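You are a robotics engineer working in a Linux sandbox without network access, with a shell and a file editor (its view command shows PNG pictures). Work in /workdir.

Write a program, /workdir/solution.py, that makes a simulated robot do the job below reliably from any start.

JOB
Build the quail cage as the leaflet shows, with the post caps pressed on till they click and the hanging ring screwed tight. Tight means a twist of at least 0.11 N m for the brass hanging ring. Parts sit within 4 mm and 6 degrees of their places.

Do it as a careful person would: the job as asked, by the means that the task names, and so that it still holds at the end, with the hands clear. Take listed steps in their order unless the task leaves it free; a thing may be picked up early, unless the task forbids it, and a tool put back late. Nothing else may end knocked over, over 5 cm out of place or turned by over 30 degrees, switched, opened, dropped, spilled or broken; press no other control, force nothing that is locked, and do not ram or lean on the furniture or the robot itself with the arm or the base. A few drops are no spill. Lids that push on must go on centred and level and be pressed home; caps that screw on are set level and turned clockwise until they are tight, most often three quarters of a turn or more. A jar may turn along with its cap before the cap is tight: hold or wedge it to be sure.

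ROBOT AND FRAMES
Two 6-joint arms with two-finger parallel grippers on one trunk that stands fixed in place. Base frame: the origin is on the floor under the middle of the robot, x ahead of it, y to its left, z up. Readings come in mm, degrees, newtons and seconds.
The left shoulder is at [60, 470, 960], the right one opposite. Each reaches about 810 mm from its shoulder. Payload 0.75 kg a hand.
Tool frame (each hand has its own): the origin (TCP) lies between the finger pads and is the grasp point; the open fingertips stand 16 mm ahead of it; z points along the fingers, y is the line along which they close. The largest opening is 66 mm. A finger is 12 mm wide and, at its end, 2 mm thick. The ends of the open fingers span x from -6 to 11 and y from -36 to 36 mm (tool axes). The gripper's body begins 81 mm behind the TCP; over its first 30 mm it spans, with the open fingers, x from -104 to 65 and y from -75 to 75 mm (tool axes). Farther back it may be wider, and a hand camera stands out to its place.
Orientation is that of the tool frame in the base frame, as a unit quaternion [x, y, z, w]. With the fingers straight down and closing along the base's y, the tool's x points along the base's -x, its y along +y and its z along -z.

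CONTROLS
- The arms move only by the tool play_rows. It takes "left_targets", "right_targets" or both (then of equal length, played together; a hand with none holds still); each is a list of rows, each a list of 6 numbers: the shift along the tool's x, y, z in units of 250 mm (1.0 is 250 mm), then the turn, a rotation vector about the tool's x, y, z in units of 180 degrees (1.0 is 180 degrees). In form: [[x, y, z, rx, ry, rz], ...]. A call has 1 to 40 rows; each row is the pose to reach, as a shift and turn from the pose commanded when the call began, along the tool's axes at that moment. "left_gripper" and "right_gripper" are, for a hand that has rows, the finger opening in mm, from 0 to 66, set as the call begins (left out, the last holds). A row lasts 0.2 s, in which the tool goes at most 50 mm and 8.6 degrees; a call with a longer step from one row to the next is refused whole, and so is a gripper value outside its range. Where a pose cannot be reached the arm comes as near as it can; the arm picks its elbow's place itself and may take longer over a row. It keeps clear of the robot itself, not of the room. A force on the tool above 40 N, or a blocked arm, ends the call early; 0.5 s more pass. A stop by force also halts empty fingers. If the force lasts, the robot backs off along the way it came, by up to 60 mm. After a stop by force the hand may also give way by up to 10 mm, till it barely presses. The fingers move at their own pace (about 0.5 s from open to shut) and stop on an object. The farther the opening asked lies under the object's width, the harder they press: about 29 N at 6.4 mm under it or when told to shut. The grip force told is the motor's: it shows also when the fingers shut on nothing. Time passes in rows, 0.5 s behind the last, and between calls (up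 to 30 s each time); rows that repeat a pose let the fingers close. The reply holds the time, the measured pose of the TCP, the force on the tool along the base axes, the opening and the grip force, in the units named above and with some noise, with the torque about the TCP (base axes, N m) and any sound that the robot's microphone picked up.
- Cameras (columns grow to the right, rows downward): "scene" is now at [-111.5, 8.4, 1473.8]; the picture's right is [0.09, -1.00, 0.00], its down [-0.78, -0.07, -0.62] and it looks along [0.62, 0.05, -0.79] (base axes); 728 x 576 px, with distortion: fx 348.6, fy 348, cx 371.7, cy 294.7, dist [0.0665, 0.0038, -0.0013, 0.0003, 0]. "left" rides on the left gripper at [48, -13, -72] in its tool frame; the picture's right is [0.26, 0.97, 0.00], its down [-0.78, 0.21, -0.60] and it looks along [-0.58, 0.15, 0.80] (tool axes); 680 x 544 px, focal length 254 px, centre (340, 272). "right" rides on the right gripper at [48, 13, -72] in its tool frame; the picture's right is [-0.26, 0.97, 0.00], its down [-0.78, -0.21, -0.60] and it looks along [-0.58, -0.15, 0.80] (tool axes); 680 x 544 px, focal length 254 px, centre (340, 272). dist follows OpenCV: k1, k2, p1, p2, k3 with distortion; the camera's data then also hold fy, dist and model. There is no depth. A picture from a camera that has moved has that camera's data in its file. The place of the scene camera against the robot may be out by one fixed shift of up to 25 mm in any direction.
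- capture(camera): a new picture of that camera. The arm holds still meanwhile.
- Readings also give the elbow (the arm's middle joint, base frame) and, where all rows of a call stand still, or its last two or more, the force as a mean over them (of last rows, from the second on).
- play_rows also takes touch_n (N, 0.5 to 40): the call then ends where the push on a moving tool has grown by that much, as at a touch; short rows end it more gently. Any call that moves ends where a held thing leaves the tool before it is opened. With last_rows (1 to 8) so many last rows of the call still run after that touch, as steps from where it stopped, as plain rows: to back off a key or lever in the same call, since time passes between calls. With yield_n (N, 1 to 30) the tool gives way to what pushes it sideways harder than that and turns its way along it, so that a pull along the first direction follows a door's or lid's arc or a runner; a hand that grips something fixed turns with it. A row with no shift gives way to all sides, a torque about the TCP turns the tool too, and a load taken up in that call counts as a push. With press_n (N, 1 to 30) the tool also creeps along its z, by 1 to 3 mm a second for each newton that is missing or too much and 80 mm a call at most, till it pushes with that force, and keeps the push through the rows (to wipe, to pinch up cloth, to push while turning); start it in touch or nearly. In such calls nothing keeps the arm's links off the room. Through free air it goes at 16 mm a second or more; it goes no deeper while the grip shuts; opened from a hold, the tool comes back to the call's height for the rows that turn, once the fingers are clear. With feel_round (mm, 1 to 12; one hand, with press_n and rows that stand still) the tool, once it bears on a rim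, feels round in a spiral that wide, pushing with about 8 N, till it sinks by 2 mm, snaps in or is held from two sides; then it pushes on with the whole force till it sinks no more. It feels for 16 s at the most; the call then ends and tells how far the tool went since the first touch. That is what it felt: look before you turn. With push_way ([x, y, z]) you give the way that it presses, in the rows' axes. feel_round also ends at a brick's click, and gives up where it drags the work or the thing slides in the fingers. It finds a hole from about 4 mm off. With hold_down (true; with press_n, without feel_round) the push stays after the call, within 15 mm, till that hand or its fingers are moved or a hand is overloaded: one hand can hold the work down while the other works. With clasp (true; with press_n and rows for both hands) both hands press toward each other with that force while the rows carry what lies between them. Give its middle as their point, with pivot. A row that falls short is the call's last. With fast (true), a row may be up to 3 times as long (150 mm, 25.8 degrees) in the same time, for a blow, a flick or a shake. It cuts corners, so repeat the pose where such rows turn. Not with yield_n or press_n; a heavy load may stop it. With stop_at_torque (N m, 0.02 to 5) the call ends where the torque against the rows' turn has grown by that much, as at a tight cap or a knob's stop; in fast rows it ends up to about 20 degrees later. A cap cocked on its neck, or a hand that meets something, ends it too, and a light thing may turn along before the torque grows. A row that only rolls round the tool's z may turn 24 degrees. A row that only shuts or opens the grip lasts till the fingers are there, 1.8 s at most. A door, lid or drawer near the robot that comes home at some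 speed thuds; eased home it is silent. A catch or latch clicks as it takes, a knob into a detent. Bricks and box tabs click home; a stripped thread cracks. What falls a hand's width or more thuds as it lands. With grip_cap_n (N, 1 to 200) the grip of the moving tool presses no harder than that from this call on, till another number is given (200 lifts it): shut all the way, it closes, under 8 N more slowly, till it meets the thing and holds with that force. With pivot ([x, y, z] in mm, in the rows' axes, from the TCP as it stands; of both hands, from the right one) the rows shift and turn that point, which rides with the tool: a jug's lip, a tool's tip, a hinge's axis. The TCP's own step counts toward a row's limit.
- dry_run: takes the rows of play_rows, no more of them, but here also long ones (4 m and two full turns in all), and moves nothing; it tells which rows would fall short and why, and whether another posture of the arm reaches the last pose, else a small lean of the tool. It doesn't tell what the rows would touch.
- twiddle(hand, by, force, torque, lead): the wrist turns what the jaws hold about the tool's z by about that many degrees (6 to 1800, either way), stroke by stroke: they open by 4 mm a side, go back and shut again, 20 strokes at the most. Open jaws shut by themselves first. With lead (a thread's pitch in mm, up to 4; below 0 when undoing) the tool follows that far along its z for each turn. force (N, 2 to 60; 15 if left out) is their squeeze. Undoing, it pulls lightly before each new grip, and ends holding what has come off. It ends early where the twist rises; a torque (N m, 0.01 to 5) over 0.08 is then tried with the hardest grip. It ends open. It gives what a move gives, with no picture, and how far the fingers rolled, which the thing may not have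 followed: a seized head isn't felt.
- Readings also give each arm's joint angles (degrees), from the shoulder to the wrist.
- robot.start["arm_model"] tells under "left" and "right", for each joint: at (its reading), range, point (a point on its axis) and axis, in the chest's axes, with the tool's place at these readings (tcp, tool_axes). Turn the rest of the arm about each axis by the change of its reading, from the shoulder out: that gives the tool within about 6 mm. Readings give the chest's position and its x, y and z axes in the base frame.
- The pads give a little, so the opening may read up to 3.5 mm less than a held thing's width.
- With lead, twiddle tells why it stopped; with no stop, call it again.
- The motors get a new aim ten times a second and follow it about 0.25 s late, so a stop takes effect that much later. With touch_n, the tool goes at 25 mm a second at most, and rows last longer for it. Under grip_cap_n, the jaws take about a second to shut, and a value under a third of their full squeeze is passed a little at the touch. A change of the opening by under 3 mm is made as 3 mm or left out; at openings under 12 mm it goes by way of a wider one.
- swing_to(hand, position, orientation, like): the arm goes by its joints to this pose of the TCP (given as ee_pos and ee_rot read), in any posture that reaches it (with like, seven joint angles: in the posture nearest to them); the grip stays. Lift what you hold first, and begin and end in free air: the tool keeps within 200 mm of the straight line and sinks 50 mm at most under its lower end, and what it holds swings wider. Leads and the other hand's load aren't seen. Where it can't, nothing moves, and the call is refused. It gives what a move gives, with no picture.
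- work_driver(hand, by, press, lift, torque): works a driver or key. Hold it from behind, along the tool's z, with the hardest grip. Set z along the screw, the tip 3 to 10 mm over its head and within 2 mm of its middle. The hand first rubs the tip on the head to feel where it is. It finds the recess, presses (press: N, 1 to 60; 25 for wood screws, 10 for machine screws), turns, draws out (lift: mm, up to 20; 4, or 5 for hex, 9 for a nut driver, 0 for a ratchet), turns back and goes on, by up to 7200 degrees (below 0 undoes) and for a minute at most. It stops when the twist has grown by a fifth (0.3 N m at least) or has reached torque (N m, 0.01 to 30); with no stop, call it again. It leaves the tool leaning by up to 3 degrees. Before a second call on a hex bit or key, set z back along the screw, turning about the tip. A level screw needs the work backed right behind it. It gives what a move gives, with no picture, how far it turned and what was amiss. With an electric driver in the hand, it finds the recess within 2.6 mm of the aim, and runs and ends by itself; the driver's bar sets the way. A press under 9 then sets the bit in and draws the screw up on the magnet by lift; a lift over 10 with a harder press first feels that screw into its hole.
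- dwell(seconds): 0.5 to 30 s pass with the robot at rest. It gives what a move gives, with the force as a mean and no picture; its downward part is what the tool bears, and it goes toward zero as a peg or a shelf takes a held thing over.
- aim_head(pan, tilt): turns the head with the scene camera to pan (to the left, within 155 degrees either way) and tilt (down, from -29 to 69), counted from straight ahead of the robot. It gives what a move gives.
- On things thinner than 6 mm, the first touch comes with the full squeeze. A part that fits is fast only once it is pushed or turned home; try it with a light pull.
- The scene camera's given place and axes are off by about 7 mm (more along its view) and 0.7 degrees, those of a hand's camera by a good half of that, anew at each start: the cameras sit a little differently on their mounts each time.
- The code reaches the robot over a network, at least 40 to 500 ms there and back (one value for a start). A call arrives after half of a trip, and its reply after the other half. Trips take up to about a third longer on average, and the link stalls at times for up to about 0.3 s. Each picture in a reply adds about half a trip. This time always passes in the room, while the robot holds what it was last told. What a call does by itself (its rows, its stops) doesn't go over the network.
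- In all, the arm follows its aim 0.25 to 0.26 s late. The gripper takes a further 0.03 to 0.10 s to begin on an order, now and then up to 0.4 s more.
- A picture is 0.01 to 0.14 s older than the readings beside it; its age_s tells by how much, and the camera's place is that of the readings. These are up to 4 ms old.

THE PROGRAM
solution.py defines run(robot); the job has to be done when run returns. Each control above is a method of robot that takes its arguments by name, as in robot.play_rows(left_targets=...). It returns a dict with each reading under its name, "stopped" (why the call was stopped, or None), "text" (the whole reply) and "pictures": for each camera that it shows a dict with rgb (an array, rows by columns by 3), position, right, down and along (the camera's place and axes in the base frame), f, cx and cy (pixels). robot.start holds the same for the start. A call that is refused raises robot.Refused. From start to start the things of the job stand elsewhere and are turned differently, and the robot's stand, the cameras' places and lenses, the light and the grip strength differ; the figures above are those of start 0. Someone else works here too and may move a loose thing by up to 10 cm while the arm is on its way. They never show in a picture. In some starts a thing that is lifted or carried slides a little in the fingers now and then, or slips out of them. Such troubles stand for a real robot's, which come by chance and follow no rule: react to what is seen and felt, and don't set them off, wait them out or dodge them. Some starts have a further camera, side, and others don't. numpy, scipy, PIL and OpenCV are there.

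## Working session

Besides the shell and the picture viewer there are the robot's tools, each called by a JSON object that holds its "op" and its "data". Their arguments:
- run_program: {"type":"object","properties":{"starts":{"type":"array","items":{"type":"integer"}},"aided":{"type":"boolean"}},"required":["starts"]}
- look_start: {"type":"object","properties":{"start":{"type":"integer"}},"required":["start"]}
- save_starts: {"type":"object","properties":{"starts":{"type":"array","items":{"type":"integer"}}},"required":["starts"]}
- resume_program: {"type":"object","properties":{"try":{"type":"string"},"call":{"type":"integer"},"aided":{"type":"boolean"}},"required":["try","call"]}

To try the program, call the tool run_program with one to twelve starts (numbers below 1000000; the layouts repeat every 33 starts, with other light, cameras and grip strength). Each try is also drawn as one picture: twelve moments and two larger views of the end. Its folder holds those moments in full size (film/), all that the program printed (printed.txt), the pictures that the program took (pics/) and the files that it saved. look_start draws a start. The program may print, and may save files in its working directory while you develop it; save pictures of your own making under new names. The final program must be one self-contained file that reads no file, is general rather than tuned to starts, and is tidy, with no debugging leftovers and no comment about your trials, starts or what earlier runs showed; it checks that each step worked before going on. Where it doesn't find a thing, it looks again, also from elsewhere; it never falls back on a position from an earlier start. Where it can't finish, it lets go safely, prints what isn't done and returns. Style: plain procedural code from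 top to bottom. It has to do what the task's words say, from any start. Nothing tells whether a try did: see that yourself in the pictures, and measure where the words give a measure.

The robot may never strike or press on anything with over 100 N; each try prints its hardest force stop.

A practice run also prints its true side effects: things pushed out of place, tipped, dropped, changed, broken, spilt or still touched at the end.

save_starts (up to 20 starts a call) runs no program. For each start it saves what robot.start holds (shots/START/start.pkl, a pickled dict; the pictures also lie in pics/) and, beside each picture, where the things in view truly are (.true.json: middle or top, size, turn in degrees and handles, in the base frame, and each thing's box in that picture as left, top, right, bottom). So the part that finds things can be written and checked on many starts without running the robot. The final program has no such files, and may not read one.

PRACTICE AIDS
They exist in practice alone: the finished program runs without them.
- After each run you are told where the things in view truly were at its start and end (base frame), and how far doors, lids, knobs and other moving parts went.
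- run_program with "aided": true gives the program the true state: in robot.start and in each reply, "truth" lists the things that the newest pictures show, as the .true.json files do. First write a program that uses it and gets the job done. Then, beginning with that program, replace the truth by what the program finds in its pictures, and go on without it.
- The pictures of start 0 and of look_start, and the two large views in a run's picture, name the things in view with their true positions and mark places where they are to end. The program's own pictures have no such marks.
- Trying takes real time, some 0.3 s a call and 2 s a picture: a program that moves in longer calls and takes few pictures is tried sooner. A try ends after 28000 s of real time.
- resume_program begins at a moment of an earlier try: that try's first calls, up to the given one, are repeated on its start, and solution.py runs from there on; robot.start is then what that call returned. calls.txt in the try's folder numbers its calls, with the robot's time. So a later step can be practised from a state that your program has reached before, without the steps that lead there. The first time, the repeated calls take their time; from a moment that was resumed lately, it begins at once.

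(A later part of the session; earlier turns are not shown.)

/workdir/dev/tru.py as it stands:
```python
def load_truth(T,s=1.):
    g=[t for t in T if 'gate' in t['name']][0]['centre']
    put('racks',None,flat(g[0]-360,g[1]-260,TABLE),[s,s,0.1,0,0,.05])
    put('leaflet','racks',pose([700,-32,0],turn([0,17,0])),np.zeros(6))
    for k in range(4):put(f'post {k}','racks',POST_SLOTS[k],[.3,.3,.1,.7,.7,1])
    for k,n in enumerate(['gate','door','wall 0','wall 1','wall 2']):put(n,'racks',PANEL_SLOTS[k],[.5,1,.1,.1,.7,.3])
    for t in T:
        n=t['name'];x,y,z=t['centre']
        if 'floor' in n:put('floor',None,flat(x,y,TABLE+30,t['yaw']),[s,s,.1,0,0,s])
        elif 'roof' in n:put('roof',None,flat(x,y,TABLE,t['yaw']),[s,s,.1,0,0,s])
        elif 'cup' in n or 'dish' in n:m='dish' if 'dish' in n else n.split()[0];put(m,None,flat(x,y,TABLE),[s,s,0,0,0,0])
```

View /workdir/v/a.png

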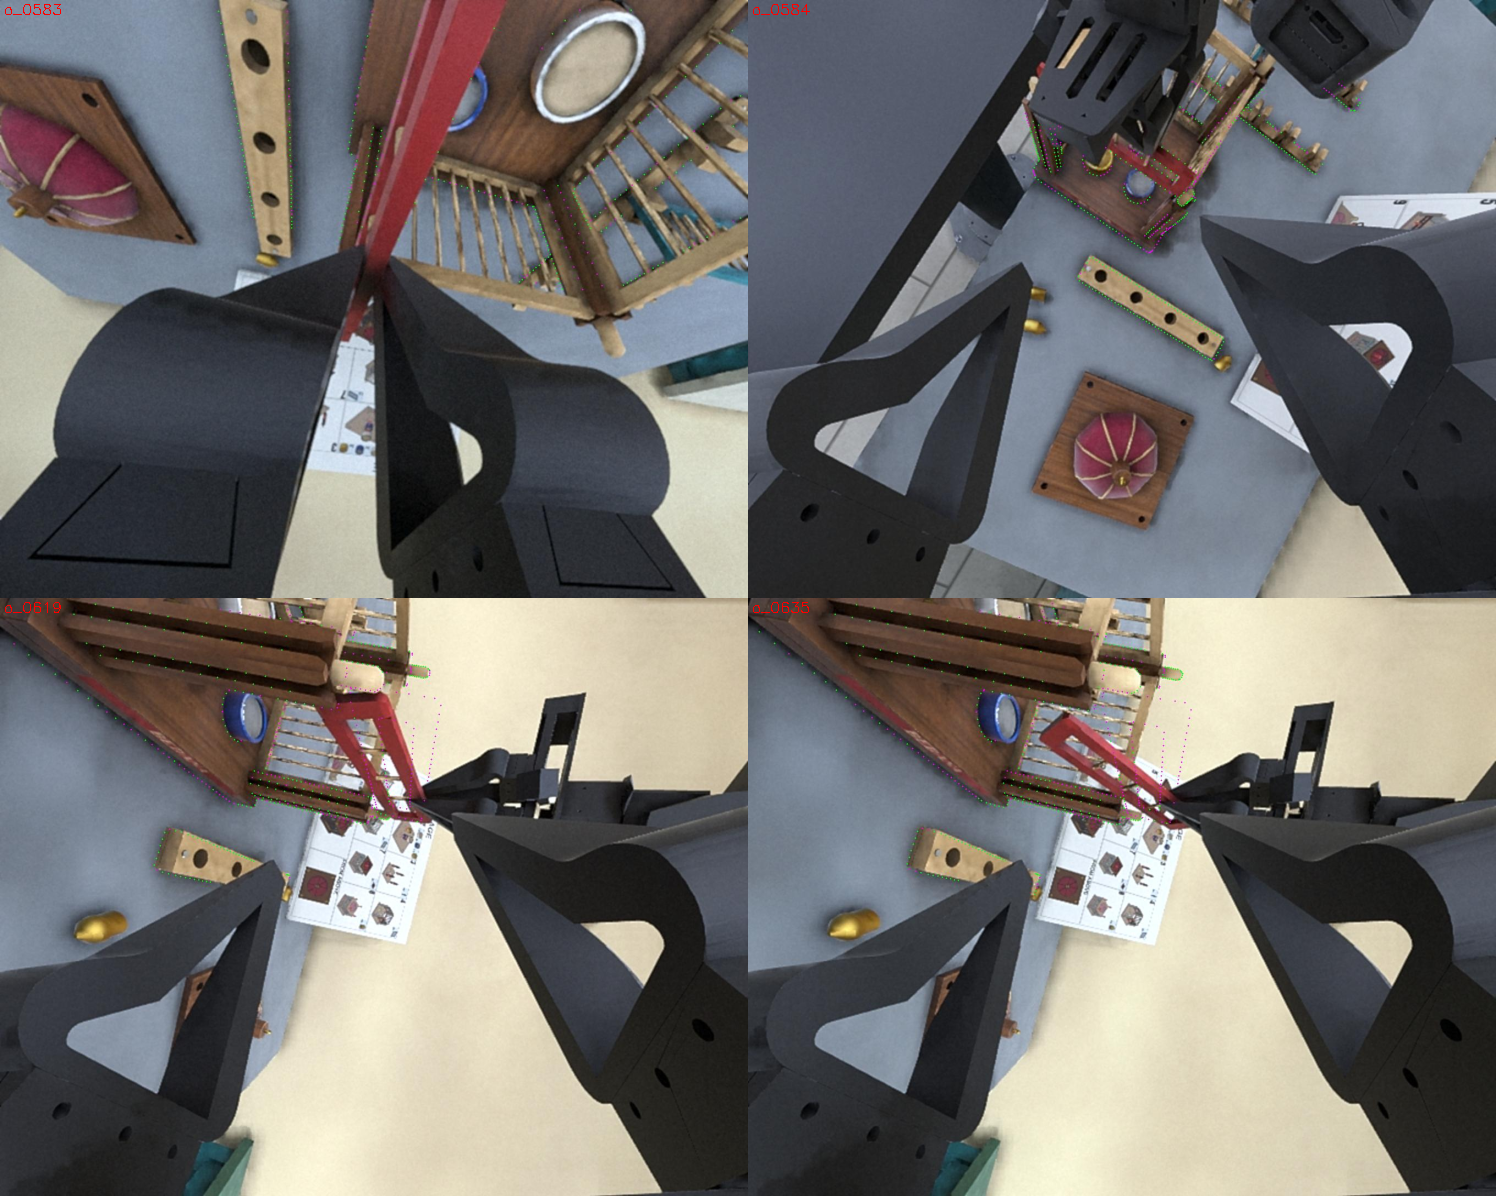

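```bash
cd /workdir; ls; wc -l src/*.py dev/*.py; cat build.sh; cat src/a_arm.py src/b_parts.py
```

```text
__pycache__
build.sh
dev
mont.py
pics
runs
shots
show.py
solution.py
src
start0
v
   150 src/a_arm.py
   151 src/b_parts.py
   390 src/c_see.py
   284 src/d_move.py
   112 src/e_look.py
   184 src/f_find.py
   278 src/g_handle.py
   267 src/h_job.py
    88 src/z_run.py
    95 dev/base0.py
    16 dev/c1.py
    33 dev/c2.py
    19 dev/c3.py
     6 dev/c4.py
    15 dev/col.py
     5 dev/dog.py
    12 dev/e1.py
    13 dev/e2.py
    29 dev/e3.py
    26 dev/e4.py
     8 dev/ed.py
    14 dev/f1.py
    11 dev/f2.py
    10 dev/f3.py
    49 dev/fake.py
    22 dev/g1.py
    84 dev/hook.py
     9 dev/k2.py
    15 dev/k3.py
    23 dev/kin.py
    13 dev/lagfit.py
    15 dev/lg.py
    19 dev/m1.py
     9 dev/m10.py
    44 dev/m11.py
    15 dev/m2.py
    10 dev/m3.py
    23 dev/m4.py
    22 dev/m5.py
    37 dev/m6.py
     5 dev/m7.py
    35 dev/m8.py
    14 dev/m9.py
    21 dev/map.py
    62 dev/off.py
     6 dev/r1.py
    23 dev/t1.py
    11 dev/t2.py
    11 dev/tru.py
    52 dev/v0.py
  2865 total
#!/bin/bash
# build.sh            -> final file;  [STOP=..] [QUIET=0] build.sh main.py [checkpoint] -> development build
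cd /workdir
if [ -z "$1" ]; then cat src/*.py | sed -e :a -e '/^\n*$/{$d;N;ba' -e '}' > solution.py
else (cat src/*.py dev/dog.py dev/tru.py dev/hook.py; echo "DOG=${DOG:-4500};RESUME='${2:+/workdir/$2}'"; sed "s/@STOP@/$STOP/;s/@QUIET@/${QUIET:-0}/" $1) > solution.py; fi
python3 -m py_compile solution.py
"""Builds the quail cage of the leaflet with two soft arms.

One Kalman filter holds the errors of the arms and cameras and the pose of every part. It is fed with
the parts' edges as found in the pictures. Units: mm, degrees, newtons; a pose is a 4 x 4 matrix.
"""
from types import SimpleNamespace

import cv2
import numpy as np

cv2.setNumThreads(1)
inv = np.linalg.inv
norm = np.linalg.norm
W = SimpleNamespace()  # all that is known about the robot and the table; filled in by begin()

# ---------------------------------------------------------------- poses

UP = np.array([0.0, 0.0, 1.0])


def turn(vector):
    """Rotation matrix of a rotation vector in degrees."""
    return cv2.Rodrigues(np.radians(np.array(vector, float)))[0]


def turn_of(R):
    """Rotation vector, in degrees, of a rotation matrix."""
    skew = np.array([R[2, 1] - R[1, 2], R[0, 2] - R[2, 0], R[1, 0] - R[0, 1]]) / 2
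    size, cos = norm(skew), (np.trace(R) - 1) / 2
    if size < 1e-4 and cos < 0:
        return np.degrees(cv2.Rodrigues(np.array(R))[0].ravel())
    return skew * np.degrees(np.arctan2(size, cos)) / max(size, 1e-12)


def pose(place=(0, 0, 0), R=None):
    M = np.eye(4)
    M[:3, 3] = place
    if R is not None:
        M[:3, :3] = R
    return M


def flat(x, y, z, yaw=0.0):
    return pose([x, y, z], turn([0, 0, yaw]))


def yaw_of(M, axis=0):
    return np.degrees(np.arctan2(M[1, axis], M[0, axis]))


def wrap(angle, period=360.0):
    return (angle + period / 2) % period - period / 2


def carry(M, points):
    return np.asarray(points, float) @ M[:3, :3].T + M[:3, 3]


def lifted(M, height):
    return pose([0, 0, height]) @ M


def between(A, B, share):
    return pose(A[:3, 3] + share * (B - A)[:3, 3], turn(share * turn_of(B[:3, :3] @ A[:3, :3].T)) @ A[:3, :3])


def unit(v):
    return v / np.maximum(norm(v, axis=-1, keepdims=True), 1e-9)


def cross(a, b):
    return a[..., [1, 2, 0]] * b[..., [2, 0, 1]] - a[..., [2, 0, 1]] * b[..., [1, 2, 0]]


def pointing(yaw, tilt, roll=0.0):
    """Tool axes: fingers down, swung up by tilt towards the direction yaw, then rolled."""
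    return turn([0, 0, yaw]) @ turn([0, 180 - tilt, 0]) @ turn([0, 0, roll])


# ---------------------------------------------------------------- the arms

HANDS = ("left", "right")
OTHER = {"left": "right", "right": "left"}
SENSE = {"left": -1, "right": 1}  # the arms are mirror images
SHOULDER = {"left": np.array([60.0, 470.0, 960.0]), "right": np.array([60.0, -470.0, 960.0])}
UPPER_ARM, FOREARM, WRIST = np.array([60.0, 0.0, 300.0]), 300.0, 199.8
JOINT_LOW = np.array([-120, -70, 24, -165, 12, -171.0])  # clear of the stops and the singular postures
JOINT_HIGH = np.array([120, 66, 165, 165, 120, 171.0])


def base_of(hand, true):
    """The pose of an arm's shoulder: the true one, or the one that the robot reckons with."""
    return where(hand + " base") if true else pose(SHOULDER[hand])


def links(hand, q, true=True):
    """Tool pose, and a point on each joint's axis with the axis itself."""
    s, base = SENSE[hand], base_of(hand, true)
    shoulder, R = base[:3, 3], base[:3, :3] @ turn([0, 0, s * q[0]])
    side = R[:, 1]
    elbow = shoulder + R @ turn([0, q[1], 0]) @ UPPER_ARM
    R = R @ turn([0, q[1] + q[2] - 90, 0])
    wrist, along = elbow + FOREARM * R[:, 0], R[:, 0]
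    R = R @ turn([s * q[3], 0, 0])
    hinge = R[:, 1]
    R = R @ turn([0, q[4] + 90, 0]) @ turn([0, 0, s * q[5]])
    return (pose(wrist + WRIST * R[:, 2], R), np.array([shoulder, shoulder, elbow, wrist, wrist, wrist]),
            np.array([s * base[:3, 2], side, side, s * along, hinge, s * R[:, 2]]))


def forward(hand, q, true=True):
    return links(hand, q, true)[0]


def backward(hand, M, true=True):
    """Joint angles for a tool pose, with the elbow up and the wrist bent forward; None beyond reach."""
    M = inv(base_of(hand, true)) @ M
    s, w = SENSE[hand], M[:3, 3] - WRIST * M[:3, 2]
    d, upper = norm(w), norm(UPPER_ARM)
    if not 60 < d < upper + FOREARM - 0.1:
        return None
    azimuth, rise = np.degrees([np.arctan2(w[1], w[0]), np.arcsin(w[2] / d)])
    a = np.degrees(np.arccos((upper ** 2 + d * d - FOREARM ** 2) / (2 * upper * d)))
    b = np.degrees(np.arccos((FOREARM ** 2 + d * d - upper ** 2) / (2 * FOREARM * d)))
    lean = 90 - rise - a - np.degrees(np.arctan2(UPPER_ARM[0], UPPER_ARM[2]))
    R = (turn([0, 0, azimuth]) @ turn([0, b - rise, 0])).T @ M[:3, :3]
    roll, bend, spin = np.degrees([np.arctan2(R[1, 2], -R[2, 2]), np.arccos(np.clip(R[0, 2], -1, 1)),
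                                   np.arctan2(R[0, 1], -R[0, 0])])
    return np.array([s * azimuth, lean, b - rise + 90 - lean, s * roll, bend, s * spin])


def weight_on(hand, q):
    """Torque of the arm's own weight about each joint, in N m."""
    tool, points, axes = links(hand, q, False)
    middles = np.array([0.3 * points[1] + 0.7 * points[2], 0.4 * points[2] + 0.6 * points[3],
                        carry(tool, [-8, 0, -105])])
    pulls = np.array([[1, 1, 1], [1, 1, 1], [0, 1, 1], [0, 0, 1], [0, 0, 1], [0, 0, 1]]) * [7.8, 7.3, 7.1]
    return (cross(pulls @ middles - pulls.sum(1)[:, None] * points, -UP) * axes).sum(1) / 1000


def twists(points, axes):
    """Twists (speed at the origin, spin) of turns by one degree about the given axes, as columns."""
    return np.radians(np.hstack([cross(points, axes), axes])).T


def speeds(twist, point):
    """How a point moves under each column of twist."""
    return twist[:3] + cross(twist[3:].T, np.asarray(point, float)).T


# ---------------------------------------------------------------- shapes of the parts

TABLE = 733.0
COLOURS = dict(table=(120, 130, 145), walnut=(108, 75, 58), beech=(165, 138, 102),
               rack=(125, 104, 78), brass=(160, 122, 42), red=(145, 52, 55), teal=(48, 108, 120),
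               crimson=(120, 52, 68), yellow=(175, 152, 62), blue=(100, 120, 195), white=(190, 197, 208),
               sand=(185, 165, 135), grit=(138, 140, 148), seed=(140, 108, 45),
               hole=(45, 32, 25), paper=(175, 180, 190), metal=(55, 57, 68))
FLOOR, WELL_DEPTH = 30.0, 14.0
WELLS = {"dish": (0.0, 34.0, 28.6), "blue": (36.0, -40.0, 21.6), "yellow": (-36.0, -40.0, 21.6)}  # x, y, radius
CUP_RADIUS = {"dish": 28.0, "blue": 21.0, "yellow": 21.0}
CORNER, TENON, POST_TOP, PEG_TOP = 85.0, 14.0, 140.0, 163.0  # a post's heights count from the top of its tenon
GROOVE = 6.7
PANEL_HEIGHT = {"wall": 139.0, "gate": 46.0, "door": 92.0}
ROOF_PLATE, KNOB_TOP, STUD_TOP = 8.0, 72.0, 84.0
CAP_OUTLINE = [(9.7, 0), (9.7, 13), (10.8, 16.5), (9.3, 22), (0.8, 31.5)]  # radius, height
BARREL, EYE_MIDDLE, EYE, WIRE = (11.8, 14.5), 31.3, 14.0, 2.6
QUARTERS = [np.array([x, y, 0.0]) for x, y in ((1, 1), (-1, 1), (-1, -1), (1, -1))]
POSTS, CAPS = [f"post {k}" for k in range(4)], [f"cap {k}" for k in range(4)]
PANELS = ["gate", "door", "wall 0", "wall 1", "wall 2"]
SMALL = [*WELLS, "ring", *CAPS]
PARTS = ["floor", "roof", *POSTS, *PANELS, *SMALL]
POST_SLOTS = [flat(395 + 65 * k, -180, 20) for k in range(4)]  # on the racks, whose frame lies on the table
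PANEL_SLOTS = [flat(360 + 60 * k, 260, 6, 90) for k in range(5)]


def edge_rows(points, along, out, one, two, colour, beyond=None):
    """Edge samples: place, direction, way out, the two faces' normals, colour inside, colour outside or 0."""
    columns = (points, along, out, one, two, COLOURS[colour], COLOURS[beyond] if beyond else (0, 0, 0))
    return np.hstack([np.broadcast_to(np.asarray(c, float), np.shape(points)) for c in columns])


def spaced(length, step):
    count = max(2, int(length / step))
    return ((np.arange(count) + 0.5) / count - 0.5) * (length - min(2.0, 0.2 * length))


def box_edges(middle, size, colour, step=6.0):
    rows, axes = [], np.eye(3)
    for k in range(3):
        for a, b, _ in QUARTERS:
            one, two = a * axes[k - 1], b * axes[k - 2]
            points = middle + (one + two) * size / 2 + spaced(size[k], step)[:, None] * axes[k]
            rows.append(edge_rows(points, axes[k], one + two, one, two, colour))
    return np.vstack(rows)


def spokes(count, phase=0.0):
    a = (np.arange(count) + phase) * 2 * np.pi / count
    return np.stack([np.cos(a), np.sin(a), 0 * a], 1)


def circle_edges(middle, radius, colour, beyond, count=24):
    out = spokes(count)
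    return edge_rows(middle + radius * out, cross(UP, out), out, UP, -UP, colour, beyond)


def lathe_edges(outline, colour, step=2.5):
    """Edges of a turned body whose outline is given as (radius, height) from the bottom up."""
    outline = np.array([(0, outline[0][1]), *outline, (0, outline[-1][1])], float)
    slopes = unit(np.diff(outline, axis=0))
    rows, out = [], spokes(48)
    for k in range(1, len(outline) - 1):
        rim = spokes(int(np.clip(3 * outline[k, 0], 6, 48)))
        one, two = (dz * rim - dr * UP for dr, dz in slopes[k - 1:k + 1])
        rows.append(edge_rows(outline[k, 0] * rim + outline[k, 1] * UP, cross(UP, rim), one + two, one, two, colour))
    for k in range(1, len(outline) - 2):
        dr, dz = slopes[k]
        one, two = (dz * spokes(48, phase) - dr * UP for phase in (-0.5, 0.5))
        for t in spaced(norm(outline[k + 1] - outline[k]), step):
            r, z = (outline[k] + outline[k + 1]) / 2 + t * slopes[k]
            rows.append(edge_rows(r * out + z * UP, dr * out + dz * UP, one + two, one, two, colour))
    return np.vstack(rows)


def eye_edges():
    rows, across = [], np.array([0.0, 1.0, 0.0])
    for out in spokes(28)[:, [0, 2, 1]]:
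        if out[2] > -0.8:
            normal, one, two = (spokes(16, phase)[:, :2] @ [out, across] for phase in (0, -0.5, 0.5))
            rows.append(edge_rows(EYE_MIDDLE * UP + EYE * out + WIRE * normal, cross(out, across), normal, one, two,
                                  "brass"))
    return np.vstack(rows)


def post_edges():
    """The corners of a post, its ends beside the grooves, and the lips of the grooves."""
    rows, heights = [], np.arange(2.0, POST_TOP, 5)[:, None] * UP
    for out in spokes(4):
        side, ribs = cross(UP, out), np.array([-9.5, -7.5, -5.5, 5.5, 7.5, 9.5])[:, None]
        rows.append(edge_rows(11 * (out + side) + heights, UP, out + side, out, side, "walnut"))
        rows.append(edge_rows(11 * out + ribs * side, side, out - UP, out, -UP, "walnut"))
        rows.append(edge_rows(11 * out + ribs[[0, 1, 4, 5]] * side + POST_TOP * UP, side, out + UP, out, UP, "walnut"))
        rows += [edge_rows(11 * out + GROOVE / 2 * lip + heights[1:-3:2], UP, lip, out, -out, "hole", "walnut")
                 for lip in (side, -side)]
    return np.vstack(rows)


def shape(boxes=(), lathes=(), marks=(), plain=(), drums=(), bars=()):
    """A shape from boxes (middle, size, colour), turned bodies (outline, colour) and further edges. Of plain
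    boxes and drums no edges are looked for, and bars are boxes that can be seen through. The shape's solids are
    rows of middle, half size, roundness, opacity and colour; its hull is a cloud of points on its outside."""
    solids = [[*m, *np.divide(s, 2), 0, opaque, *COLOURS[c]]
              for some, opaque in ((boxes, 1), (plain, 1), (bars, 0)) for m, s, c in some]
    for outline, colour in [*lathes, *drums]:
        radius, low, high = max(r for r, _ in outline), outline[0][1], outline[-1][1]
        solids.append([0, 0, (low + high) / 2, radius, radius, (high - low) / 2, 1, 1, *COLOURS[colour]])
    rows = [box_edges(np.array(m, float), np.array(s, float), c) for m, s, c in boxes]
    rows += [lathe_edges(*body) for body in lathes] + list(marks)
    unseen = [box_edges(np.array(m, float), np.array(s, float), c) for m, s, c in plain]
    hull = np.vstack(rows + unseen + [lathe_edges(*body) for body in drums])[:, :3]
    return SimpleNamespace(solids=np.array(solids), edges=np.vstack(rows + [np.zeros((0, 21))]), hull=hull)


def make_shapes():
    shapes = {}
    marks = [circle_edges([x, y, 0], r, "hole", "walnut") for x, y, r in WELLS.values()]
    for corner in QUARTERS:
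        for out in spokes(4):
            points = CORNER * corner + 7.1 * out + spaced(12, 3.5)[:, None] * cross(UP, out)
            marks.append(edge_rows(points, cross(UP, out), out, UP, -UP, "hole", "walnut"))
    shapes["floor"] = shape([((0, 0, -FLOOR / 2), (210, 210, FLOOR), "walnut")], marks=marks)
    for name, colour, filling in (("dish", "white", "sand"), ("blue", "blue", "grit"), ("yellow", "yellow", "seed")):
        r = CUP_RADIUS[name]
        rim = [circle_edges(32 * UP, r - 0.4, colour, None, 48), circle_edges(32 * UP, r - 3, filling, colour, 36)]
        shapes[name] = shape(drums=[([(r, 0), (r, 31.5)], colour)], marks=rim)
    shapes["post"] = shape(lathes=[([(4.8, POST_TOP), (4.8, PEG_TOP - 3.5), (2.5, PEG_TOP)], "beech")],
                           marks=[post_edges()], plain=[((0, 0, POST_TOP / 2), (22, 22, POST_TOP), "walnut"),
                                                        ((0, 0, -TENON / 2), (13, 13, TENON), "walnut")])
    for name, colour in (("wall", "beech"), ("gate", "red"), ("door", "teal")):
        h = PANEL_HEIGHT[name]
        shapes[name] = shape([((0, 0, z), (156, 6, 12), colour) for z in (6, h - 6)]
                             + [((x, 0, h / 2), (12, 6, h - 24), colour) for x in (-72, 72)],
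                             bars=[((0, 0, h / 2), (132, 3, h - 24), "beech")])
    shapes["roof"] = shape([((0, 0, ROOF_PLATE / 2), (200, 200, ROOF_PLATE), "walnut")],
                           [([(12.5, 48), (12.5, KNOB_TOP)], "walnut"), ([(2.7, KNOB_TOP), (2.7, STUD_TOP)], "brass")],
                           [circle_edges(CORNER * c + ROOF_PLATE * UP, 5.5, "hole", "walnut", 12) for c in QUARTERS],
                           drums=[([(r, ROOF_PLATE), (r, z)], "crimson") for r, z in ((67, 22), (54, 36), (36, 47))])
    shapes["cap"] = shape(lathes=[(CAP_OUTLINE, "brass")])
    shapes["ring"] = shape(lathes=[([(BARREL[0], 0), BARREL], "brass")], marks=[eye_edges()],
                           bars=[((0, 0, EYE_MIDDLE), (2 * (EYE + WIRE), 2 * WIRE, 2 * (EYE + WIRE)), "brass")])
    blocks = [((slot[0, 3] + x, 260 + y, 20), (6, 18, 28), "rack") for slot in PANEL_SLOTS for x in (-7, 7)
              for y in (-70, 70)]
    shapes["racks"] = shape([((492.5, -180, 10), (255, 40, 20), "rack")]
                            + [((480, 260 + y, 3), (300, 18, 6), "rack") for y in (-70, 70)], plain=blocks)
    shapes["leaflet"] = shape(plain=[((10, 0, 142), (20, 430, 284), "paper")])
    shapes["trunk"] = shape(plain=[((0, 0, 790), (370, 1200, 100), "metal")]
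                            + [((40, y, 870), (200, 170, 140), "metal") for y in (-470, 470)])
    return shapes
```

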